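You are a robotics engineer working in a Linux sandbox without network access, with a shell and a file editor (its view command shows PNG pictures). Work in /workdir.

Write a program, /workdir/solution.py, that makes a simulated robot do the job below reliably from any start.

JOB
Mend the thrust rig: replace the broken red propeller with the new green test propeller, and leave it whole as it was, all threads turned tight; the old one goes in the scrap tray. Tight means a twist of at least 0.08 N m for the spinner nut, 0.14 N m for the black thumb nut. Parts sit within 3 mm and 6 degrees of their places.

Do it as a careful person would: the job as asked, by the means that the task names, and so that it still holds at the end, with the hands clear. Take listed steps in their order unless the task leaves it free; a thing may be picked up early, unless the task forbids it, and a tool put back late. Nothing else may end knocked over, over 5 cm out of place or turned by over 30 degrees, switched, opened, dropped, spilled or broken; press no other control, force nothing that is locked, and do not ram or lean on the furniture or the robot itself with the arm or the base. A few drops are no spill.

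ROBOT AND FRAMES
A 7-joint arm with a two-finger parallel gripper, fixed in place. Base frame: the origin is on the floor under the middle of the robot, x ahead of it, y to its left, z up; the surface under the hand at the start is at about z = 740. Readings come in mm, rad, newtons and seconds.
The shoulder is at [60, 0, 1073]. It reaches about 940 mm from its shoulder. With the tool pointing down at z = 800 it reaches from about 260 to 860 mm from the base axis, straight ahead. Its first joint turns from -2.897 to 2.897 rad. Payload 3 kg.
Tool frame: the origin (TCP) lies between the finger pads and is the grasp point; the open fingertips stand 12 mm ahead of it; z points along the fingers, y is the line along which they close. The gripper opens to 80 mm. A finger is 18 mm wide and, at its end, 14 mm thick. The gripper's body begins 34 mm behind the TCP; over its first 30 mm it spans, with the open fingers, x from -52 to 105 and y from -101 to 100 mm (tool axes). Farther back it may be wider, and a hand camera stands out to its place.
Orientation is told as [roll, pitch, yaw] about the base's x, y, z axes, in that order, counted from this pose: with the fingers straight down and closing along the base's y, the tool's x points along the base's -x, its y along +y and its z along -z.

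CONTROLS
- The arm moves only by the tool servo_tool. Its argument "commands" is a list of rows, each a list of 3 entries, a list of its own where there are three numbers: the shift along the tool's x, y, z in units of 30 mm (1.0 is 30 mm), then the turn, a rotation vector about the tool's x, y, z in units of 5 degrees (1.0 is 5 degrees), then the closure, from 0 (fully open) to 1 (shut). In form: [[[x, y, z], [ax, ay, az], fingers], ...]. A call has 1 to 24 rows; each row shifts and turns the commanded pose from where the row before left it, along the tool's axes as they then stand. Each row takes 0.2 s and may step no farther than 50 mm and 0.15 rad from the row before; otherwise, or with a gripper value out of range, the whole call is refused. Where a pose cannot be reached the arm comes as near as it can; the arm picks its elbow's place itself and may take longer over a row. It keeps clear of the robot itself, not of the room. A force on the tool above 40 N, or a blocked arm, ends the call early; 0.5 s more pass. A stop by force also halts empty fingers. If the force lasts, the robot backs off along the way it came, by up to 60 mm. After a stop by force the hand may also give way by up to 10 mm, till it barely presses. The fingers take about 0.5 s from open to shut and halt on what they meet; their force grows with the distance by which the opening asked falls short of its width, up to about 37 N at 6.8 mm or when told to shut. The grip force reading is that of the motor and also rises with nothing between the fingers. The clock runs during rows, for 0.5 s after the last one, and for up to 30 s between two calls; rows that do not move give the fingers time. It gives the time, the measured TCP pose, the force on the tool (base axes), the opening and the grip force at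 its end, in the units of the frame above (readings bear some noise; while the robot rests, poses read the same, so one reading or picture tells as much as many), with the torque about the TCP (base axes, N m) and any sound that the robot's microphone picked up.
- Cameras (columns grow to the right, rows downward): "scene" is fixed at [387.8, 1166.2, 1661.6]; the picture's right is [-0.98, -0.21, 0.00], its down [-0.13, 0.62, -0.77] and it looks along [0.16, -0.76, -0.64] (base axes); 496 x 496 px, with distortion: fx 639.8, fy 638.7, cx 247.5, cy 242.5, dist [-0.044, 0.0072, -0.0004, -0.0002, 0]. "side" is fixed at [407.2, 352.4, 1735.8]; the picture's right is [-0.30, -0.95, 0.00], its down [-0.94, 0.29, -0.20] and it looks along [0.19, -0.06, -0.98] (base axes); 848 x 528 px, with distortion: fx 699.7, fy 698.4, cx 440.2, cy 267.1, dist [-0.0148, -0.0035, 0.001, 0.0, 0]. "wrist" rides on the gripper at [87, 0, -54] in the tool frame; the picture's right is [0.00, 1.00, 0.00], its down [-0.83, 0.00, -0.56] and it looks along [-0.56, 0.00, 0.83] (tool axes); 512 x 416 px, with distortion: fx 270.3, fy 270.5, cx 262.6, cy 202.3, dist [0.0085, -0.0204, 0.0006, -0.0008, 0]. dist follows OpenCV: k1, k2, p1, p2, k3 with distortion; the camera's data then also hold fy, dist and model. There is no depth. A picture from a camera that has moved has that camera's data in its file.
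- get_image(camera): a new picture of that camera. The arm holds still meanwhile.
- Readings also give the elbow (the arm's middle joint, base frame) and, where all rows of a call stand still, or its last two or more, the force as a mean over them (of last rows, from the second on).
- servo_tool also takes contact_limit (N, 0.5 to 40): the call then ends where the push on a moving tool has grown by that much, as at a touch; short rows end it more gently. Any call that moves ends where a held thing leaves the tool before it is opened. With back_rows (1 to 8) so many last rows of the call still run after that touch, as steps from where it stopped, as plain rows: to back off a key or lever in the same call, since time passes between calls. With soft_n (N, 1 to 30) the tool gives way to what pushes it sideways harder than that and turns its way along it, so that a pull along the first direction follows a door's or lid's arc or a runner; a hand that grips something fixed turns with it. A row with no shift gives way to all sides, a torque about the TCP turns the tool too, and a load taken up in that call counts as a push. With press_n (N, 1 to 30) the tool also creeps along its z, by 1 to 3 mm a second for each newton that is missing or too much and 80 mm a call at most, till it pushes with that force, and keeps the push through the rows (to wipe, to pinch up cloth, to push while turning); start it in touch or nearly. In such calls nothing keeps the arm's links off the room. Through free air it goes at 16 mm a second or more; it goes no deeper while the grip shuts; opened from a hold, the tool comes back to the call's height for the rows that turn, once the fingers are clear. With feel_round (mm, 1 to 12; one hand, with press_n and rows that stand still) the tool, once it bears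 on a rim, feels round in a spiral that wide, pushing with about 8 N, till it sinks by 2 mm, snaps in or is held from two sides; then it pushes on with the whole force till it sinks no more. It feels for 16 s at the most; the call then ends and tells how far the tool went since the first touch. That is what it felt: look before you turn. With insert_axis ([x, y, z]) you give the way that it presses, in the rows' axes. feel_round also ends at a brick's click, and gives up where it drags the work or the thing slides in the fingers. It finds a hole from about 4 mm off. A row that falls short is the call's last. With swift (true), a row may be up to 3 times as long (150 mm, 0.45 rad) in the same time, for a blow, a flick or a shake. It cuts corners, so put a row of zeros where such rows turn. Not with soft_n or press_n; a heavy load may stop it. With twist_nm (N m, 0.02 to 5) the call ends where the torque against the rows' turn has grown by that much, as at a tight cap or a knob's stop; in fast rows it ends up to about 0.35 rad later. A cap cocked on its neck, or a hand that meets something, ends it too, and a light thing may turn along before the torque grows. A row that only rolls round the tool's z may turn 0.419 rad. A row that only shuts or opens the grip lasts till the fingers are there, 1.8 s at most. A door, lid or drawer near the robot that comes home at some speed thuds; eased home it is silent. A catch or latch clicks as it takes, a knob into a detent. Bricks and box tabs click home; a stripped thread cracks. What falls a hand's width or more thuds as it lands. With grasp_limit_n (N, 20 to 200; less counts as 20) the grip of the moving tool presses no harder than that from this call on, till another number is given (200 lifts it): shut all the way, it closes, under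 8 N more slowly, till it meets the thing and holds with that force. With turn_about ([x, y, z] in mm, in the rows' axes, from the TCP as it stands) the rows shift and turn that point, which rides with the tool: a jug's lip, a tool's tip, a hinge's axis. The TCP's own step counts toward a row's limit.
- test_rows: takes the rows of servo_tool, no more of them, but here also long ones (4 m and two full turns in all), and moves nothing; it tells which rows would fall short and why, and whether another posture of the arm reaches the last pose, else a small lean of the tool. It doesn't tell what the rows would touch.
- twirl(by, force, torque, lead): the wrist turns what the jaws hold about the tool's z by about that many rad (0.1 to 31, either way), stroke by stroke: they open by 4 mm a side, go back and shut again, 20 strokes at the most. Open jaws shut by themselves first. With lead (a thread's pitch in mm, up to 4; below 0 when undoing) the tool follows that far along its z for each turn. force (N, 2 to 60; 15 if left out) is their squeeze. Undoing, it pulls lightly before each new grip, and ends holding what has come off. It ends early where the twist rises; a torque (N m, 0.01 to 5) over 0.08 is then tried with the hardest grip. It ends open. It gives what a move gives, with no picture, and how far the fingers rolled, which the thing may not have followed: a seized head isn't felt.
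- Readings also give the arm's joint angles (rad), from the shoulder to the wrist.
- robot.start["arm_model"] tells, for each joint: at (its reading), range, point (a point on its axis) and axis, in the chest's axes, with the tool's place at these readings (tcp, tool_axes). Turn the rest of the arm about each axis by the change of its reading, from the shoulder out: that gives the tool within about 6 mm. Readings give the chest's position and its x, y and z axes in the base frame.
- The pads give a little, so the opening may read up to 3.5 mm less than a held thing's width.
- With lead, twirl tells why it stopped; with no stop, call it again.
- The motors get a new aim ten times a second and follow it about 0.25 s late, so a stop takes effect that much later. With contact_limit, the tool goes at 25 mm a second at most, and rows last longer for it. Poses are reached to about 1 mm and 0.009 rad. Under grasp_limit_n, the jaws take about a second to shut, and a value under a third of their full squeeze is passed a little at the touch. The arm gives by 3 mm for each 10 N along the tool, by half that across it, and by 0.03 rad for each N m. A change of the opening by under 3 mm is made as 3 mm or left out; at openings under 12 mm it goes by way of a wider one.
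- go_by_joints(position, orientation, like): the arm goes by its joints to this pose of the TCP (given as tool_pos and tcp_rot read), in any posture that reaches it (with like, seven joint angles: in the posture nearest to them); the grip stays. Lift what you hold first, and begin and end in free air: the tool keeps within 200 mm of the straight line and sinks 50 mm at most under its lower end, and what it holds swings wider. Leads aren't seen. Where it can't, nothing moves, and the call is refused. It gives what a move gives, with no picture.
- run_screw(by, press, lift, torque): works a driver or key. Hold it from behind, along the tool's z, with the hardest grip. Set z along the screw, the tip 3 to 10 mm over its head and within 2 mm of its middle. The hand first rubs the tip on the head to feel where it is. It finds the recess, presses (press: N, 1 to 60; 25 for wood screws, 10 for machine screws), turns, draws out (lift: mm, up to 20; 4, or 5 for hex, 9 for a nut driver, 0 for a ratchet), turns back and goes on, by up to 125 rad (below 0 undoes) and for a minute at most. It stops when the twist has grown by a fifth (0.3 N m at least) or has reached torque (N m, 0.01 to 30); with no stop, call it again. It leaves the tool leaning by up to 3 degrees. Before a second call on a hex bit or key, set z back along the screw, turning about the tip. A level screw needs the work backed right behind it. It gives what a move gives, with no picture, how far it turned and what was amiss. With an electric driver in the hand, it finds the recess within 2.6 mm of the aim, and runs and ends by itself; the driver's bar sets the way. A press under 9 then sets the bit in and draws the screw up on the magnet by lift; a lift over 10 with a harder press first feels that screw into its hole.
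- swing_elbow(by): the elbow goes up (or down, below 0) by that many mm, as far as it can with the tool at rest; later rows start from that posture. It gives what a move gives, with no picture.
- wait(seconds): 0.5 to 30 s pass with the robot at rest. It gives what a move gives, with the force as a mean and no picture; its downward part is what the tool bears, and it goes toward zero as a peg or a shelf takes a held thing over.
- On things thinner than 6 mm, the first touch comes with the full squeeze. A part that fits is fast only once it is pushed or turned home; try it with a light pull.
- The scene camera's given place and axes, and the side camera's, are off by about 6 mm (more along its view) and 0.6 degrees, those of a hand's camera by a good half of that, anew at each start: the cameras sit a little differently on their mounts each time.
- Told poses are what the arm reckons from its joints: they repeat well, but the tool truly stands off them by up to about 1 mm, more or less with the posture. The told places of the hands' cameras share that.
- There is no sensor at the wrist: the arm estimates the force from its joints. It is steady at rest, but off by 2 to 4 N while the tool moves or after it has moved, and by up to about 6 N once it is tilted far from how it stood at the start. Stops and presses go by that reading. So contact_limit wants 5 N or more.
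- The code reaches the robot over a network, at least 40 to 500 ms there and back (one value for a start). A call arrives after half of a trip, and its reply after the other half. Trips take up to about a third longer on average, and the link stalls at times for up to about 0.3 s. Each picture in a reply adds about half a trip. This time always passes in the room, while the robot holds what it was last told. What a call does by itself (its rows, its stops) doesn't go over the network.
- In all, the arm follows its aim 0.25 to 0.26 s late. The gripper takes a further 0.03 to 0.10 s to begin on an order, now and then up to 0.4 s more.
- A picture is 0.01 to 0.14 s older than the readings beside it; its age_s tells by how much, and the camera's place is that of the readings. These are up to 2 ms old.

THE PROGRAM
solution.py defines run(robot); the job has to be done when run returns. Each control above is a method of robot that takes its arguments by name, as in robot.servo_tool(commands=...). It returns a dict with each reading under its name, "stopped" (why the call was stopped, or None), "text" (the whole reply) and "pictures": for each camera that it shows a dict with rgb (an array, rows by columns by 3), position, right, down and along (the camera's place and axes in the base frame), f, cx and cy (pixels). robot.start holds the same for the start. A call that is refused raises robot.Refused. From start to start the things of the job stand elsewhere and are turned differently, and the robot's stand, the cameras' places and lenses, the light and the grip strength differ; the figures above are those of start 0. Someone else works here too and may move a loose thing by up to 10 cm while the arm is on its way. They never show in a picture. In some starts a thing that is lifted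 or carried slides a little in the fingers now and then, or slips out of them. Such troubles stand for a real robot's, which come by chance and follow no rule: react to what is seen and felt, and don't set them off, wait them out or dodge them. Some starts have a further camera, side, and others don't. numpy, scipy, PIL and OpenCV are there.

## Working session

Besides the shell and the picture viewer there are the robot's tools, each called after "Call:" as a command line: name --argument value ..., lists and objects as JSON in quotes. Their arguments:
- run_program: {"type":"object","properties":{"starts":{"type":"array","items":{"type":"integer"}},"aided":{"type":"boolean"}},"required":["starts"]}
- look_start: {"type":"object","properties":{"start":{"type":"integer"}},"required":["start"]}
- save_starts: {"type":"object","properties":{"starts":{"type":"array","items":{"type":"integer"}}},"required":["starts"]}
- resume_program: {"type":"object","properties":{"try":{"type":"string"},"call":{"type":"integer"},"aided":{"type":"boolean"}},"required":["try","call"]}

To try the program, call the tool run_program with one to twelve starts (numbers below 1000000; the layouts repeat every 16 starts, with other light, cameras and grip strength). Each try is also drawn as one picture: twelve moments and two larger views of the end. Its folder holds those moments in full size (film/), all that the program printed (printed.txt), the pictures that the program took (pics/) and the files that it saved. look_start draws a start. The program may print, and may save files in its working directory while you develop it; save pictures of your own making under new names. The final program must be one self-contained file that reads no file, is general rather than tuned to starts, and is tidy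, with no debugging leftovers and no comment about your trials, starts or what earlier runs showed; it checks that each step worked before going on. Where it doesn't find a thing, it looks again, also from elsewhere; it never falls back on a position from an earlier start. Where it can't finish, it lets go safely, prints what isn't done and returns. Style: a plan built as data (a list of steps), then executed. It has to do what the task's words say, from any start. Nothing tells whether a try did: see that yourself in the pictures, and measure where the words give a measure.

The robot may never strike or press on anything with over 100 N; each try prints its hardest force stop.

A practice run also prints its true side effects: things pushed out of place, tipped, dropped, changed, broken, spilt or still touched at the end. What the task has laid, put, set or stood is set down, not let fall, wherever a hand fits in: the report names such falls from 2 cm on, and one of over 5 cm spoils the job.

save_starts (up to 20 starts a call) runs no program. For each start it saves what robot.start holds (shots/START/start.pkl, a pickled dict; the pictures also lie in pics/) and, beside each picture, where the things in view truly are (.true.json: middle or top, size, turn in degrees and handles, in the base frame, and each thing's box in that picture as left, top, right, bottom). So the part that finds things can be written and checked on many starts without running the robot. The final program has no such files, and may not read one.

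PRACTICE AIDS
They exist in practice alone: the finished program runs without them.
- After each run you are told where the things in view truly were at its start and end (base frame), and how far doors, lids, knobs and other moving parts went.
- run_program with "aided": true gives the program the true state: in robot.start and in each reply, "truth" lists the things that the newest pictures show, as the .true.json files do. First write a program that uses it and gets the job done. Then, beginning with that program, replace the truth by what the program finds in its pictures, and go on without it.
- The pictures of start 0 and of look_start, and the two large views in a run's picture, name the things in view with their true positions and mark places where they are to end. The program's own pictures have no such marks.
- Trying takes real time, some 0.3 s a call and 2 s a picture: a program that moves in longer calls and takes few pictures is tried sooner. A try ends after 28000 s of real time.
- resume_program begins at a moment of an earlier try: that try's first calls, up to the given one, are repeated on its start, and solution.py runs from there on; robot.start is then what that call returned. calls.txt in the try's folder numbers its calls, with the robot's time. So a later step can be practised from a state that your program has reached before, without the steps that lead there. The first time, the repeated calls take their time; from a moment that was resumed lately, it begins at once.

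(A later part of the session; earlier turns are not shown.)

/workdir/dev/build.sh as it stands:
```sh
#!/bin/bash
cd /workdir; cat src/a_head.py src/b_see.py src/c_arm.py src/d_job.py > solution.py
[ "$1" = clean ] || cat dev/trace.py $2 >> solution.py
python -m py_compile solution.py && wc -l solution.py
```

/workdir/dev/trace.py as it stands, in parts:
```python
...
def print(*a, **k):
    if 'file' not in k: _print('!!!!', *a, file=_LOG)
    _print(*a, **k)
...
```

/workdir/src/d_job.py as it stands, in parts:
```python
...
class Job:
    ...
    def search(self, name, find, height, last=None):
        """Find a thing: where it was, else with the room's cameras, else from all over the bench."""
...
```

```bash
cd /workdir; grep -n -B26 -A3 '!!!! screw the near' runs/041_start2059/log.txt | cut -c1-210; echo ------; awk '/#### put the green/{f=1} /!!!! put the green/{print; exit} f' runs/041_start2041/log.txt | grep -v "send\|settle\|creep<close" | cut -c1-230 | head -70
```

```text
567- 448  871.8 creep<let_go<mount_guard conta=12 [624.1 412.  893.4] y1.56 [ 0.3 -0.3] F [-0.4 -0.4 -2. ] Tz 0.03 op 31.3 g 0.1 q0.7,0.7,-0.0,0.0 
568- 449  871.8 v079 look<mount_guard wrist [('green tes', [626, 412, 811], -144, 0), ('p guard', [625, 412, 850], -90, 0), ('spinner n', [625, 412, 826], -180, 0)]
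569- 450  873.0 rise<travel<check_guard  [624.  412.  904.3] y1.56 [ 0.3 -0.3] F [-0.9  0.1 -1.8] Tz 0.01 op 31.3 g 0.0 q0.7,0.6,-0.0,0.0 
570- 451  876.3 travel<check_guard<mount_guard  [625.  412.7 915.3] y0.63 [-0.5 -0. ] F [-0.2 -0.1 -0.9] Tz -0.05 op 31.3 g 0.0 q0.8,0.6,-0.2,0.1 
571- 452  876.3 v080 look<check_guard<mount_guard wrist [('green tes', [626, 412, 811], -144, 0), ('p guard', [625, 412, 850], -90, 0), ('spinner n', [625, 412, 826], -180, 0)]
572-            = locate_guard (([624.57, 412.41, 839.74]), ([[ 0.01, -1.  ,  0.  ],       [ 1.  ,  0.01,  0.  ],       [-0.  ,  0.  ,  1.  ]]), (0.9522058823529411))
573-#### look over the rig with its guard t=876
574- 453  877.9 overviews<note_scene  [625.1 412.7 915.3] y0.63 [-0.5 -0. ] F [-0.2 -0.  -0.9] Tz -0.05 op 79.8 g 0.1 q0.8,0.6,-0.2,0.1 
575- 454  880.4 travel<overviews<note_scene  [534.4 412.7 915.9] y-0.01 [ 0.2 -0. ] F [-0.5 -0.3 -0.4] Tz 0.03 op 79.8 g 0.0 q1.0,0.4,-0.3,0.2 
576- 455  881.9 square_elbow<travel<overviews  [534.6 412.3 965.5] y-0.01 [ 0.2 -0. ] F [-0.2  0.8 -1.8] Tz 0.00 op 79.8 g 0.1 q1.0,0.4,-0.3,0.1 
577- 456  883.4 square_elbow<travel<overviews  [534.9 412.  965.3] y-0.00 [-0.  -0.2] F [-1.3  0.7 -1.3] Tz 0.06 op 79.8 g 0.0 q0.7,0.4,0.0,-0.0 
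578- 457  884.9 square_elbow<travel<overviews  [534.4 412.7 915.7] y-0.01 [0.1 0.3] F [-1.5 -0.6 -0.1] Tz 0.09 op 79.8 g 0.0 q0.7,0.4,0.0,0.0 
579- 458  884.9 v081 look<overviews<note_scene wrist [('green tes', [626, 412, 811], -144, 0), ('p guard', [625, 412, 850], -90, 0), ('spinner n', [625, 412, 826], -180, 0)]
580- 459  887.5 travel<overviews<note_scene  [ 454.8  413.  1071.4] y-0.00 [ 0.2 -0. ] F [-1.  -1.4 -2. ] Tz -0.09 op 79.8 g 0.1 q0.8,0.1,0.1,0.0 
581- 460  887.5 v082 look<overviews<note_scene wrist 
582-#### screw the near thumb nut on tight t=888
583- 461  891.1 travel<look_at<confirm  [431.3 513.8 929.7] y0.95 [ 0. -0.] F [ 0.   0.  -0.4] Tz 0.00 op 79.8 g 0.1 q0.8,0.4,0.2,-0.1 
584- 462  891.1 v083 look<look_at<confirm wrist [('black thu', [447, 537, 746], -172, 0)]
585-            = find_nuts [Sighting(place=([447.47, 536.51, 748.8 ]), yaw=1.2470148755175283, score=(1.0), length=(19.291780622677372), width=(18.187875739073007))]
586- 463  893.2 travel<look_at<come_close  [441.3 527.3 906.2] y1.02 [-0.1  0.1] F [-0.5  0.6 -0.8] Tz 0.01 op 79.8 g 0.1 q0.8,0.5,0.2,-0.1 
587- 464  897.7 creep<travel<look_at conta=12 [441.6 527.7 816.2] y1.02 [-0.1  0.1] F [-2.7  0.9  0.1] Tz 0.04 op 79.8 g 0.1 q0.8,0.7,0.2,-0.2 
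588- 465  897.7 v084 look<look_at<come_close wrist [('black thu', [447, 537, 746], -172, 0)]
589-            = find_nuts [Sighting(place=([447.34, 536.26, 748.8 ]), yaw=1.052022731759255, score=(1.0), length=(24.682587033379022), width=(19.039307335733938))]
590- 466  899.7 centre_nut<start_thread<screw_on  [447.  535.9 772.9] y1.02 [-0.2  0.2] F [-1.7 -0.8 -1.1] Tz 0.03 op 43.9 g 0.1 q0.8,0.8,0.2,-0.2 
591- 467  901.4 creep<centre_nut<start_thread conta=12 [447.5 535.9 754.7] y1.02 [-0.1  0.1] F [-0.8  0.1 -0.6] Tz 0.02 op 43.9 g 0.1 q0.8,0.8,0.1,-0.2 
592- 468  904.5 grip<shut_on<centre_nut grasp=20 [447.5 535.9 754.7] y1.02 [-0.1  0.1] F [-0.9  0.1 -0.7] Tz 0.01 op 0.0 g 24.2 q0.8,0.8,0.1,-0.2 
593:!!!! screw the near thumb nut on tight: the jaws did not get the near thumb nut
594- 469  904.5 v085 look wrist [('black thu', [446, 447, 746], -147, 0)]
595- 470  906.1 recover  [447.5 535.9 754.7] y1.02 [-0.1  0.1] F [-0.9  0.1 -0.7] Tz 0.01 op 30.0 g 0.1 q0.8,0.8,0.1,-0.2 
596- 471  911.7 recover conta=20 [447.1 535.9 872.8] y1.02 [-0.1  0.1] F [-1.1 -1.4 -0.7] Tz 0.03 op 30.0 g 0.1 q0.8,0.6,0.2,-0.1 
------
#### put the green propeller on the shaft t=567
 289  570.2 travel<look_at<confirm  [471.4  90.  930.7] y0.22 [ 0. -0.] F [ 2.1 -0.9 -0.3] Tz -0.11 op 27.6 g 0.0 q0.1,-0.1,0.1,0.0 
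 290  570.2 v052 look<look_at<confirm wrist [('green tes', [499, 103, 762], -96, 0), ('p peg', [499, 103, 753], -96, 0)]
            = find_propeller Sighting(place=([497.32,  96.15, 763.5 ]), yaw=1.4600651306648789, score=(1.0), length=(126.85274512084044), width=(19.2455558782271))
            = roomiest (([497.32,  96.15, 772.2 ]), (1.4600651306648789), ([ 0., -0.,  0.]))
 291  574.5 travel<look_at<come_close  [494.9  78.8 906.1] y1.46 [0.  0.1] F [-0.8 -0.4 -0.4] Tz 0.07 op 27.6 g 0.1 q0.2,-0.0,-0.0,0.0 
 292  577.0 creep<travel<look_at conta=12 [495.3  78.9 865.4] y1.46 [0.  0.1] F [ 0.   0.4 -0.2] Tz 0.21 op 27.6 g 0.0 q0.2,0.1,-0.0,0.0 
 293  577.0 v053 look<look_at<come_close wrist [('green tes', [499, 103, 762], -96, 0), ('p peg', [499, 103, 753], -96, 0)]
            = find_propeller Sighting(place=([498.98,  99.21, 763.5 ]), yaw=1.4636693266846057, score=(0.8434192131016577), length=(118.94667476320677), width=(15.902768274679742))
 294  578.9 locate_hub<pick_propeller<hold  [495.2  78.5 865.6] y-0.12 [-0.  -0.1] F [ 0.9 -1.   0.4] Tz 0.06 op 27.6 g 0.0 q0.3,0.1,-0.1,0.0 
 295  581.8 creep<locate_hub<pick_propeller conta=12 [478.4 101.5 829.3] y-0.11 [-0.  -0.1] F [0.7 0.7 0.2] Tz 0.00 op 27.6 g 0.1 q0.3,0.2,-0.1,0.0 
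 296  581.8 v054 look<locate_hub<pick_propeller wrist [('green tes', [499, 103, 762], -96, 0), ('p peg', [499, 103, 753], -96, 0)]
            = find_hole Sighting(place=([498.31, 102.79, 767.8 ]), yaw=0.0, score=0.5762939453125, length=0.0, width=0.0)
 297  583.6 locate_hub<pick_propeller<hold  [478.4 101.5 829.2] y1.47 [-0.1  0. ] F [-1.2 -0.8  0.2] Tz 0.17 op 27.6 g 0.1 q0.1,0.2,0.2,-0.1 
 298  585.7 creep<locate_hub<pick_propeller conta=12 [495.6  79.4 829.3] y1.46 [-0.1  0. ] F [-1.4 -0.1 -1.2] Tz -0.11 op 27.6 g 0.2 q0.0,0.2,0.1,-0.1 
 299  585.7 v055 look<locate_hub<pick_propeller wrist [('green tes', [499, 103, 762], -96, 0), ('p peg', [499, 103, 753], -96, 0)]
            = find_hole Sighting(place=([498.76, 102.48, 767.8 ]), yaw=0.0, score=0.6793594360351562, length=0.0, width=0.0)
            = locate_hub [498.75 102.79 758.5 ]
 300  587.5 grip_top<pick_propeller<hold  [497.8 103.3 796.6] y1.46 [-0.1  0.1] F [-0.3 -1.   0. ] Tz 0.24 op 30.8 g 0.1 q0.1,0.3,0.1,-0.1 
 301  589.4 creep<grip_top<pick_propeller conta=12 [497.8 102.7 772.4] y1.46 [-0.1  0.1] F [ 0.8 -1.6  0. ] Tz 0.17 op 30.8 g 0.1 q0.1,0.4,0.1,-0.1 
 304  593.7 grip<shut_on<grip_top grasp=200 [498.6 102.9 771.9] y1.47 [-0.1  0.1] F [ 1.1  0.7 -1.4] Tz 0.25 op 14.0 g 38.0 q0.1,0.4,0.1,-0.1 
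 305  593.7 v056 look<pick_propeller<hold wrist [('green tes', [499, 103, 763], -96, 0), ('p peg', [499, 103, 753], -96, 0)]
 306  596.2 lift<pick_propeller<hold conta=18 [498.1 102.9 786. ] y1.47 [-0.1  0.1] F [ 1.   1.  -2.1] Tz 0.10 op 14.0 g 37.8 q0.1,0.3,0.1,-0.1 
 307  596.2 v057 look<pick_propeller<hold wrist [('green tes', [498, 103, 777], -97, 0), ('p peg', [499, 103, 753], -96, 0)]
 308  602.1 carry<mount_propeller  [476.2 361.6 803.3] y0.94 [ 0.3 -0.1] F [ 0.2 -0.6 -2.6] Tz 0.24 op 14.0 g 38.0 q0.6,0.5,0.1,-0.1 
 309  605.8 carry<mount_propeller  [626.4 361.1 847.7] y0.63 [ 0.1 -0.1] F [ 0.4  1.3 -0.4] Tz 0.14 op 14.0 g 38.3 q0.6,0.7,-0.0,0.0 
 315  613.1 v058 look<mount_propeller wrist [('green tes', [626, 362, 830], -145, 0)]
 316  616.1 touch<mount_propeller conta=5 [625.4 362.2 834.2] y0.63 [ 0.2 -0.1] F [ 0.6 -0.3  0.8] Tz 0.23 op 14.0 g 37.7 q0.6,0.7,-0.0,0.0 stopped in row 9: the force on the tool changed by as much as was asked; the commanded pos
 317  617.2 touch<mount_propeller  [625.1 362.1 833.6] y0.63 [ 0.2 -0.1] F [ 0.1 -0.1  0.7] Tz 0.11 op 14.0 g 37.6 q0.6,0.7,-0.0,0.0 
 318  618.1 touch<mount_propeller  [625.1 362.2 834.3] y0.63 [ 0.2 -0.1] F [-0.1 -0.5  0.8] Tz 0.07 op 14.0 g 37.7 q0.6,0.7,-0.0,0.0 
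            = touch 833.6
 319  619.8 creep<mount_propeller conta=12 [625.  362.  849.4] y0.63 [ 0.2 -0.1] F [ 0.7 -0.1 -0.2] Tz 0.24 op 14.0 g 38.1 q0.6,0.6,-0.0,0.0 
 325  627.2 v059 look<mount_propeller wrist [('green tes', [627, 363, 830], -145, 0)]
 326  630.1 touch<mount_propeller conta=5 [625.9 362.9 835.2] y0.63 [ 0.2 -0. ] F [1.6 0.5 0.5] Tz 0.21 op 14.0 g 38.2 q0.6,0.7,-0.0,0.0 stopped in row 9: the force on the tool changed by as much as was asked; the commanded pose n
 327  631.2 touch<mount_propeller  [626.1 363.  835.2] y0.63 [ 0.2 -0. ] F [ 0.8 -0.3  4.2] Tz 0.21 op 14.0 g 37.0 q0.6,0.7,-0.0,0.0 
 328  632.1 touch<mount_propeller  [626.2 363.  835.2] y0.63 [ 0.2 -0. ] F [1.1 0.6 2.7] Tz 0.20 op 14.0 g 37.6 q0.6,0.7,-0.0,0.0 
            = touch 835.2
 329  633.6 creep<mount_propeller conta=12 [625.7 362.6 849.3] y0.63 [ 0.2 -0. ] F [ 1.3  0.  -0.9] Tz 0.10 op 14.0 g 37.6 q0.6,0.7,-0.0,0.0 
 335  641.0 v060 look<mount_propeller wrist [('green tes', [625, 361, 831], -145, 0)]
 336  644.2 touch<mount_propeller conta=5 [624.1 361.3 832.1] y0.63 [-0.3 -0. ] F [ 1.6 -0.1 -1.4] Tz 0.25 op 14.0 g 38.0 q0.6,0.7,-0.0,0.0 stopped in row 11: the force on the tool changed by as much as was asked; the commanded po
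 337  645.3 touch<mount_propeller  [624.5 361.  831.6] y0.63 [-0.3 -0.1] F [ 1.6  1.6 -0.4] Tz 0.19 op 14.0 g 38.6 q0.6,0.7,-0.0,0.0 
 338  646.3 touch<mount_propeller  [624.3 361.2 831.6] y0.63 [-0.3 -0.2] F [ 2.8  1.7 -1.4] Tz 0.20 op 14.0 g 38.1 q0.6,0.7,-0.0,0.0 
            = touch 831.6
 339  648.0 creep<mount_propeller conta=12 [624.  360.7 850.5] y0.63 [-0.4 -0.1] F [-0.2 -0.9 -0.5] Tz 0.13 op 14.0 g 37.9 q0.6,0.6,-0.0,0.0 
 345  655.6 v061 look<mount_propeller wrist [('green tes', [625, 363, 830], -145, 0)]
 346  658.6 touch<mount_propeller conta=5 [624.5 363.5 835.3] y0.63 [-0.4 -0.1] F [ 1.1 -0.2 -0.4] Tz 0.18 op 14.0 g 37.9 q0.6,0.7,-0.0,0.0 stopped in row 10: the force on the tool changed by as much as was asked; the commanded po
 347  659.7 touch<mount_propeller  [624.7 363.6 835.3] y0.63 [-0.4 -0.1] F [ 0.1 -0.7  3. ] Tz 0.17 op 14.0 g 38.3 q0.6,0.7,-0.0,0.0 
 348  660.6 touch<mount_propeller  [624.  363.4 835.3] y0.63 [-0.4 -0.2] F [ 1.4 -0.4  1.7] Tz 0.22 op 14.0 g 38.2 q0.6,0.7,-0.0,0.0 
            = touch 835.3
 349  662.1 creep<mount_propeller conta=12 [623.7 363.5 849.4] y0.63 [-0.4 -0.1] F [ 0.3  1.4 -0.8] Tz 0.25 op 14.0 g 38.1 q0.6,0.6,-0.0,-0.0 
 353  666.7 v062 look<mount_propeller wrist [('green tes', [627, 361, 831], -145, 0)]
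 354  669.8 touch<mount_propeller conta=5 [626.7 360.3 835.3] y0.63 [0.1 0.1] F [-0.2 -0.7 -0.7] Tz 0.20 op 14.0 g 37.8 q0.6,0.7,-0.0,0.0 stopped in row 10: the force on the tool changed by as much as was asked; the commanded pose
 355  670.9 touch<mount_propeller  [626.9 360.5 835.3] y0.63 [ 0.2 -0. ] F [-1.3 -0.7  2.9] Tz 0.20 op 14.0 g 38.3 q0.6,0.7,-0.0,0.0 
 356  671.9 touch<mount_propeller  [626.9 360.6 835.3] y0.63 [0.1 0.1] F [ 0.  -1.2  1.5] Tz 0.20 op 14.0 g 38.4 q0.6,0.7,-0.0,0.0 
            = touch 835.3
 357  673.4 creep<mount_propeller conta=12 [626.2 360.3 849.1] y0.63 [0.1 0.1] F [ 0.7 -0.1 -1.2] Tz 0.06 op 14.0 g 37.7 q0.6,0.6,-0.0,0.0 
 359  674.9 v063 look<mount_propeller wrist [('green tes', [628, 363, 831], -145, 0)]
 360  677.9 touch<mount_propeller conta=5 [627.7 363.5 835.1] y0.63 [0.1 0.1] F [0.3 0.4 0. ] Tz 0.07 op 14.0 g 38.0 q0.6,0.7,0.0,0.0 stopped in row 10: the force on the tool changed by as much as was asked; the commanded pose now
 361  679.0 touch<mount_propeller  [627.9 363.6 835.1] y0.63 [0.1 0.1] F [-0.8  0.   3.8] Tz 0.08 op 14.0 g 37.8 q0.6,0.7,0.0,0.0 
 362  679.9 touch<mount_propeller  [627.9 363.6 835.1] y0.63 [0.1 0.1] F [-0.1  0.2  2.2] Tz 0.07 op 14.0 g 37.8 q0.6,0.7,0.0,0.0 
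            = touch 835.1
 363  681.4 creep<mount_propeller conta=12 [627.4 363.7 849.6] y0.63 [0.1 0.1] F [ 0.4  0.3 -0.4] Tz 0.01 op 14.0 g 38.1 q0.6,0.7,0.0,0.0 
 365  682.9 v064 look<mount_propeller wrist [('green tes', [624, 360, 831], -145, 0)]
 366  685.9 touch<mount_propeller conta=5 [623.2 360.6 835.3] y0.63 [-0.1 -0.3] F [-0.2  1.2 -0.5] Tz 0.03 op 14.0 g 38.3 q0.6,0.7,-0.0,-0.0 stopped in row 10: the force on the tool changed by as much as was asked; the commanded p
 367  687.0 touch<mount_propeller  [623.4 360.8 835.3] y0.63 [-0.1 -0.4] F [-1.2  1.   2.8] Tz 0.05 op 14.0 g 38.4 q0.6,0.7,-0.0,-0.0 
 368  687.9 touch<mount_propeller  [622.7 360.6 835.3] y0.63 [-0.1 -0.4] F [0.1 0.9 1.3] Tz 0.05 op 14.0 g 37.9 q0.6,0.7,-0.0,-0.0 
            = touch 835.3
 369  689.4 creep<mount_propeller conta=12 [623.  360.4 849.3] y0.63 [-0.1 -0.3] F [-1.3 -1.  -1.8] Tz 0.05 op 14.0 g 38.3 q0.6,0.6,-0.0,-0.0 
            = free_spot [433.13 -18.11 740.5 ]
            = roomiest (([433.22, -18.08, 753.9 ]), (0.63199249997875), ([0., 0., 0.]))
```

```bash
cd /workdir; python - <<'E'
import glob,re,collections
C=collections.defaultdict(collections.Counter); det=[]
for f in sorted(glob.glob('runs/026*/log.txt')+glob.glob('runs/027*/log.txt')+glob.glob('runs/033*/log.txt')+glob.glob('runs/041*/log.txt')):
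    L=open(f).read().split('\n'); step=None; H=collections.defaultdict(list)
    for i,l in enumerate(L):
        if l.startswith('####'): step=l[5:].split(' t=')[0]
        if '= touch' in l and re.search('touch<(mount_|start_thread)',L[i-1]): H[step].append(l.split()[-1])
    for s,h in H.items():
        C[s][len(h)]+=1
        if len(h)>1: det.append((f[5:-8],s[:22],h))
for s,c in C.items(): print(s,sorted(c.items()))
for d in det: print(d)
E
```

```text
put the green propeller on the shaft [(1, 43), (8, 1)]
screw the spinner nut on tight [(1, 44)]
put the guard on its posts [(1, 41)]
screw the near thumb nut on tight [(1, 38), (2, 2)]
screw the far thumb nut on tight [(1, 39), (2, 1)]
('033_start42', 'screw the far thumb nu', ['859.7', '864.7'])
('033_start49', 'screw the near thumb n', ['860.0', '865.3'])
('033_start52', 'screw the near thumb n', ['858.9', '863.6'])
('041_start2041', 'put the green propelle', ['833.6', '835.2', '831.6', '835.3', '835.3', '835.1', '835.3', '819.9'])
```

```bash
cd /workdir; dev/build.sh clean; mkdir -p keep/src_041 && cp src/*.py keep/src_041/; md5sum solution.py
```

```text
1846 solution.py
af67c0f454e18337b97b274586233113  solution.py
```

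Call:
run_program --starts '[301,302,303,304,305,306,307,308,309,310,311,312]'

```text
start 301: the program ran to its end; ended at 1284 s after 589 calls; force stops 0; side effects: none; picture: runs/042_start301/film.png
truly, at the start (base frame, mm): green test propeller middle [513.0, 225.0, 762.0], turned -74.0 degrees; propeller guard middle [675.0, 412.0, 850.0], turned -90.0 degrees; spinner nut middle [675.0, 412.0, 826.0], turned -90.0 degrees; black thumb nut middle [675.0, 330.0, 850.0], turned -90.0 degrees; black thumb nut middle [675.0, 494.0, 850.0], turned -90.0 degrees; broken red propeller middle [684.0, 418.0, 811.0], turned -145.0 degrees; scrap tray top [740.0, 90.0, 744.0], turned -90.0 degrees
truly, at the end (base frame, mm): green test propeller middle [676.0, 412.0, 811.0], turned -145.0 degrees; propeller guard middle [676.0, 412.0, 850.0], turned -90.0 degrees; spinner nut middle [675.0, 412.0, 826.0], turned 161.0 degrees; black thumb nut middle [675.0, 330.0, 850.0], turned 180.0 degrees; black thumb nut middle [675.0, 494.0, 850.0], turned -167.0 degrees; broken red propeller middle [731.0, 80.0, 748.0], turned 91.0 degrees; scrap tray top [740.0, 90.0, 744.0], turned -90.0 degrees; propeller peg middle [513.0, 225.0, 753.0], turned -74.0 degrees; scrap tray middle [740.0, 90.0, 755.0], turned -90.0 degrees
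The rig is mended.

start 302: the program ran to its end; ended at 1500 s after 706 calls; force stops 0; side effects: none; picture: runs/042_start302/film.png
truly, at the start (base frame, mm): green test propeller middle [627.0, 193.0, 762.0], turned -84.0 degrees; propeller guard middle [725.0, 412.0, 850.0], turned -90.0 degrees; spinner nut middle [725.0, 412.0, 826.0], turned -90.0 degrees; black thumb nut middle [725.0, 330.0, 850.0], turned -90.0 degrees; black thumb nut middle [725.0, 494.0, 850.0], turned -90.0 degrees; broken red propeller middle [734.0, 418.0, 811.0], turned -145.0 degrees; scrap tray top [782.0, 176.0, 744.0], turned 98.0 degrees
truly, at the end (base frame, mm): green test propeller middle [726.0, 412.0, 811.0], turned -144.0 degrees; propeller guard middle [724.0, 412.0, 850.0], turned -90.0 degrees; spinner nut middle [725.0, 412.0, 826.0], turned -175.0 degrees; black thumb nut middle [725.0, 330.0, 850.0], turned 172.0 degrees; black thumb nut middle [725.0, 494.0, 850.0], turned 14.0 degrees; broken red propeller middle [774.0, 164.0, 748.0], turned 96.0 degrees; scrap tray top [782.0, 176.0, 744.0], turned 98.0 degrees; propeller peg middle [627.0, 193.0, 753.0], turned -84.0 degrees; scrap tray middle [782.0, 176.0, 755.0], turned 98.0 degrees
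take off the far thumb nut: stopped in row 19: the held thing left the tool; the commanded pose is now the measured one
take off the far thumb nut: the jaws did not get the far thumb nut
screw the far thumb nut on tight: stopped in row 14: the held thing left the tool; the commanded pose is now the measured one
The rig is mended.

start 303: the program ran to its end; ended at 1129 s after 594 calls; force stops 0; side effects: none; picture: runs/042_start303/film.png
truly, at the start (base frame, mm): green test propeller middle [500.0, 397.0, 762.0], turned -36.0 degrees; propeller guard middle [363.0, 663.0, 850.0], turned -45.0 degrees; spinner nut middle [363.0, 663.0, 826.0], turned -45.0 degrees; black thumb nut middle [421.0, 605.0, 850.0], turned -45.0 degrees; black thumb nut middle [305.0, 721.0, 850.0], turned -45.0 degrees; broken red propeller middle [365.0, 674.0, 811.0], turned -100.0 degrees; scrap tray top [636.0, 481.0, 744.0], turned -45.0 degrees
truly, at the end (base frame, mm): green test propeller middle [362.0, 663.0, 811.0], turned -99.0 degrees; propeller guard middle [362.0, 663.0, 850.0], turned -45.0 degrees; spinner nut middle [363.0, 663.0, 826.0], turned -84.0 degrees; black thumb nut middle [421.0, 605.0, 850.0], turned -153.0 degrees; black thumb nut middle [305.0, 721.0, 850.0], turned -133.0 degrees; broken red propeller middle [622.0, 482.0, 748.0], turned -44.0 degrees; scrap tray top [636.0, 481.0, 744.0], turned -45.0 degrees; propeller peg middle [500.0, 397.0, 753.0], turned -36.0 degrees
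The rig is mended.

start 304: the program ran to its end; ended at 1376 s after 584 calls; force stops 0; side effects: none; picture: runs/042_start304/film.png
truly, at the start (base frame, mm): green test propeller middle [540.0, 96.0, 762.0], turned -78.0 degrees; propeller guard middle [625.0, 412.0, 850.0], turned -90.0 degrees; spinner nut middle [625.0, 412.0, 826.0], turned -90.0 degrees; black thumb nut middle [625.0, 330.0, 850.0], turned -90.0 degrees; black thumb nut middle [625.0, 494.0, 850.0], turned -90.0 degrees; broken red propeller middle [634.0, 418.0, 811.0], turned -145.0 degrees; scrap tray top [686.0, 221.0, 744.0], turned 92.0 degrees; propeller peg middle [540.0, 96.0, 753.0], turned -78.0 degrees; scrap tray middle [686.0, 221.0, 755.0], turned 92.0 degrees
truly, at the end (base frame, mm): green test propeller middle [625.0, 412.0, 811.0], turned -144.0 degrees; propeller guard middle [625.0, 412.0, 850.0], turned -90.0 degrees; spinner nut middle [625.0, 412.0, 826.0], turned -146.0 degrees; black thumb nut middle [625.0, 330.0, 850.0], turned 157.0 degrees; black thumb nut middle [625.0, 494.0, 850.0], turned 157.0 degrees; broken red propeller middle [677.0, 233.0, 748.0], turned -88.0 degrees; scrap tray top [686.0, 221.0, 744.0], turned 92.0 degrees; propeller peg middle [540.0, 96.0, 753.0], turned -78.0 degrees; scrap tray middle [686.0, 221.0, 755.0], turned 92.0 degrees
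The rig is mended.

start 305: the program ran to its end; ended at 1344 s after 598 calls; force stops 0; side effects: none; picture: runs/042_start305/film.png
truly, at the start (base frame, mm): green test propeller middle [681.0, 66.0, 762.0], turned -111.0 degrees; propeller guard middle [675.0, 412.0, 850.0], turned -90.0 degrees; spinner nut middle [675.0, 412.0, 826.0], turned -90.0 degrees; black thumb nut middle [675.0, 330.0, 850.0], turned -90.0 degrees; black thumb nut middle [675.0, 494.0, 850.0], turned -90.0 degrees; broken red propeller middle [684.0, 418.0, 811.0], turned -145.0 degrees; scrap tray top [579.0, 241.0, 744.0], turned -177.0 degrees
truly, at the end (base frame, mm): green test propeller middle [675.0, 412.0, 811.0], turned -144.0 degrees; propeller guard middle [675.0, 412.0, 850.0], turned -90.0 degrees; spinner nut middle [675.0, 412.0, 826.0], turned -162.0 degrees; black thumb nut middle [675.0, 330.0, 850.0], turned -177.0 degrees; black thumb nut middle [675.0, 494.0, 850.0], turned -155.0 degrees; broken red propeller middle [592.0, 233.0, 748.0], turned -177.0 degrees; scrap tray top [579.0, 241.0, 744.0], turned -177.0 degrees; scrap tray middle [579.0, 241.0, 755.0], turned -177.0 degrees; propeller peg middle [681.0, 66.0, 753.0], turned -111.0 degrees
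screw the near thumb nut on tight: the near thumb nut is not where it was seen
The rig is mended.

start 306: the program ran to its end; ended at 1203 s after 589 calls; force stops 0; side effects: none; picture: runs/042_start306/film.png
truly, at the start (base frame, mm): green test propeller middle [630.0, 231.0, 762.0], turned -81.0 degrees; propeller guard middle [725.0, 412.0, 850.0], turned -90.0 degrees; spinner nut middle [725.0, 412.0, 826.0], turned -90.0 degrees; black thumb nut middle [725.0, 330.0, 850.0], turned -90.0 degrees; black thumb nut middle [725.0, 494.0, 850.0], turned -90.0 degrees; broken red propeller middle [734.0, 418.0, 811.0], turned -145.0 degrees; scrap tray top [790.0, 90.0, 744.0], turned -90.0 degrees; propeller peg middle [630.0, 231.0, 753.0], turned -81.0 degrees
truly, at the end (base frame, mm): green test propeller middle [725.0, 412.0, 811.0], turned -144.0 degrees; propeller guard middle [726.0, 412.0, 850.0], turned -90.0 degrees; spinner nut middle [725.0, 412.0, 826.0], turned -160.0 degrees; black thumb nut middle [725.0, 330.0, 850.0], turned 162.0 degrees; black thumb nut middle [725.0, 494.0, 850.0], turned -44.0 degrees; broken red propeller middle [781.0, 80.0, 748.0], turned 88.0 degrees; scrap tray top [790.0, 90.0, 744.0], turned -90.0 degrees; propeller peg middle [630.0, 231.0, 753.0], turned -81.0 degrees
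The rig is mended.

start 307: the program ran to its end; ended at 1160 s after 599 calls; force stops 0; side effects: none; picture: runs/042_start307/film.png
truly, at the start (base frame, mm): green test propeller middle [508.0, 259.0, 762.0], turned -116.0 degrees; propeller guard middle [675.0, 462.0, 850.0], turned -90.0 degrees; spinner nut middle [675.0, 462.0, 826.0], turned -90.0 degrees; black thumb nut middle [675.0, 380.0, 850.0], turned -90.0 degrees; black thumb nut middle [675.0, 544.0, 850.0], turned -90.0 degrees; broken red propeller middle [684.0, 468.0, 811.0], turned -145.0 degrees; scrap tray top [740.0, 140.0, 744.0], turned -90.0 degrees
truly, at the end (base frame, mm): green test propeller middle [675.0, 461.0, 811.0], turned -145.0 degrees; propeller guard middle [675.0, 462.0, 850.0], turned -90.0 degrees; spinner nut middle [675.0, 462.0, 826.0], turned 168.0 degrees; black thumb nut middle [675.0, 380.0, 850.0], turned 178.0 degrees; black thumb nut middle [675.0, 544.0, 850.0], turned -41.0 degrees; broken red propeller middle [730.0, 153.0, 748.0], turned -92.0 degrees; scrap tray top [740.0, 140.0, 744.0], turned -90.0 degrees; propeller peg middle [508.0, 259.0, 753.0], turned -116.0 degrees; scrap tray middle [740.0, 140.0, 755.0], turned -90.0 degrees
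The rig is mended.

start 308: the program ran to its end; ended at 1309 s after 629 calls; force stops 0; side effects: none; picture: runs/042_start308/film.png
truly, at the start (base frame, mm): green test propeller middle [528.0, 253.0, 762.0], turned -72.0 degrees; propeller guard middle [675.0, 462.0, 850.0], turned -90.0 degrees; spinner nut middle [675.0, 462.0, 826.0], turned -90.0 degrees; black thumb nut middle [675.0, 380.0, 850.0], turned -90.0 degrees; black thumb nut middle [675.0, 544.0, 850.0], turned -90.0 degrees; broken red propeller middle [684.0, 468.0, 811.0], turned -145.0 degrees; scrap tray top [740.0, 140.0, 744.0], turned -90.0 degrees
truly, at the end (base frame, mm): green test propeller middle [675.0, 462.0, 811.0], turned -144.0 degrees; propeller guard middle [675.0, 461.0, 850.0], turned -90.0 degrees; spinner nut middle [675.0, 462.0, 826.0], turned -162.0 degrees; black thumb nut middle [675.0, 380.0, 850.0], turned 179.0 degrees; black thumb nut middle [675.0, 544.0, 850.0], turned -121.0 degrees; broken red propeller middle [728.0, 132.0, 748.0], turned 76.0 degrees; scrap tray top [740.0, 140.0, 744.0], turned -90.0 degrees; propeller peg middle [528.0, 253.0, 753.0], turned -72.0 degrees; scrap tray middle [740.0, 140.0, 755.0], turned -90.0 degrees
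put the guard on its posts: stopped in row 5: the held thing left the tool; the commanded pose is now the measured one
The rig is mended.

start 309: the program ran to its end; ended at 1361 s after 594 calls; force stops 0; side effects: none; picture: runs/042_start309/film.png
truly, at the start (base frame, mm): green test propeller middle [650.0, 120.0, 762.0], turned -92.0 degrees; propeller guard middle [725.0, 412.0, 850.0], turned -90.0 degrees; spinner nut middle [725.0, 412.0, 826.0], turned -90.0 degrees; black thumb nut middle [725.0, 330.0, 850.0], turned -90.0 degrees; black thumb nut middle [725.0, 494.0, 850.0], turned -90.0 degrees; broken red propeller middle [734.0, 418.0, 811.0], turned -145.0 degrees; scrap tray top [790.0, 90.0, 744.0], turned -90.0 degrees
truly, at the end (base frame, mm): green test propeller middle [725.0, 412.0, 811.0], turned -145.0 degrees; propeller guard middle [725.0, 412.0, 850.0], turned -90.0 degrees; spinner nut middle [725.0, 412.0, 826.0], turned -129.0 degrees; black thumb nut middle [725.0, 330.0, 850.0], turned 144.0 degrees; black thumb nut middle [725.0, 494.0, 850.0], turned -57.0 degrees; broken red propeller middle [782.0, 80.0, 748.0], turned 88.0 degrees; scrap tray top [790.0, 90.0, 744.0], turned -90.0 degrees; propeller peg middle [650.0, 120.0, 753.0], turned -92.0 degrees
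The rig is mended.

start 310: the program ran to its end; ended at 1158 s after 599 calls; force stops 0; side effects: none; picture: runs/042_start310/film.png
truly, at the start (base frame, mm): green test propeller middle [660.0, 73.0, 762.0], turned -91.0 degrees; propeller guard middle [725.0, 412.0, 850.0], turned -90.0 degrees; spinner nut middle [725.0, 412.0, 826.0], turned -90.0 degrees; black thumb nut middle [725.0, 330.0, 850.0], turned -90.0 degrees; black thumb nut middle [725.0, 494.0, 850.0], turned -90.0 degrees; broken red propeller middle [734.0, 418.0, 811.0], turned -145.0 degrees; scrap tray top [790.0, 90.0, 744.0], turned -90.0 degrees
truly, at the end (base frame, mm): green test propeller middle [725.0, 412.0, 811.0], turned -145.0 degrees; propeller guard middle [725.0, 411.0, 850.0], turned -90.0 degrees; spinner nut middle [725.0, 412.0, 826.0], turned -144.0 degrees; black thumb nut middle [725.0, 330.0, 850.0], turned -140.0 degrees; black thumb nut middle [725.0, 494.0, 850.0], turned -4.0 degrees; broken red propeller middle [779.0, 100.0, 748.0], turned -90.0 degrees; scrap tray top [790.0, 90.0, 744.0], turned -90.0 degrees; propeller peg middle [660.0, 73.0, 753.0], turned -91.0 degrees
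The rig is mended.

start 311: the program ran to its end; ended at 1277 s after 623 calls; force stops 0; side effects: none; picture: runs/042_start311/film.png
truly, at the start (base frame, mm): green test propeller middle [595.0, 191.0, 762.0], turned -122.0 degrees; propeller guard middle [675.0, 462.0, 850.0], turned -90.0 degrees; spinner nut middle [675.0, 462.0, 826.0], turned -90.0 degrees; black thumb nut middle [675.0, 380.0, 850.0], turned -90.0 degrees; black thumb nut middle [675.0, 544.0, 850.0], turned -90.0 degrees; broken red propeller middle [684.0, 468.0, 811.0], turned -145.0 degrees; scrap tray top [729.0, 216.0, 744.0], turned -102.0 degrees
truly, at the end (base frame, mm): green test propeller middle [676.0, 462.0, 811.0], turned -144.0 degrees; propeller guard middle [675.0, 462.0, 850.0], turned -90.0 degrees; spinner nut middle [675.0, 462.0, 826.0], turned -117.0 degrees; black thumb nut middle [675.0, 380.0, 850.0], turned 157.0 degrees; black thumb nut middle [675.0, 544.0, 850.0], turned -57.0 degrees; broken red propeller middle [722.0, 231.0, 748.0], turned -101.0 degrees; scrap tray top [729.0, 216.0, 744.0], turned -102.0 degrees; propeller peg middle [595.0, 191.0, 753.0], turned -122.0 degrees; scrap tray middle [729.0, 216.0, 755.0], turned -102.0 degrees
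The rig is mended.

start 312: the program ran to its end; ended at 1154 s after 599 calls; force stops 0; side effects: none; picture: runs/042_start312/film.png
truly, at the start (base frame, mm): green test propeller middle [593.0, 330.0, 762.0], turned -79.0 degrees; propeller guard middle [433.0, 592.0, 850.0], turned -45.0 degrees; spinner nut middle [433.0, 592.0, 826.0], turned -45.0 degrees; black thumb nut middle [491.0, 534.0, 850.0], turned -45.0 degrees; black thumb nut middle [375.0, 650.0, 850.0], turned -45.0 degrees; broken red propeller middle [435.0, 603.0, 811.0], turned -100.0 degrees; scrap tray top [707.0, 410.0, 744.0], turned -45.0 degrees; propeller peg middle [593.0, 330.0, 753.0], turned -79.0 degrees
truly, at the end (base frame, mm): green test propeller middle [433.0, 592.0, 811.0], turned -100.0 degrees; propeller guard middle [433.0, 592.0, 850.0], turned -45.0 degrees; spinner nut middle [433.0, 592.0, 826.0], turned -91.0 degrees; black thumb nut middle [491.0, 534.0, 850.0], turned 173.0 degrees; black thumb nut middle [375.0, 650.0, 850.0], turned -144.0 degrees; broken red propeller middle [695.0, 413.0, 748.0], turned -44.0 degrees; scrap tray top [707.0, 410.0, 744.0], turned -45.0 degrees; propeller peg middle [593.0, 330.0, 753.0], turned -79.0 degrees; timer battery middle [219.0, 700.0, 751.0], turned -37.0 degrees
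The rig is mended.
```

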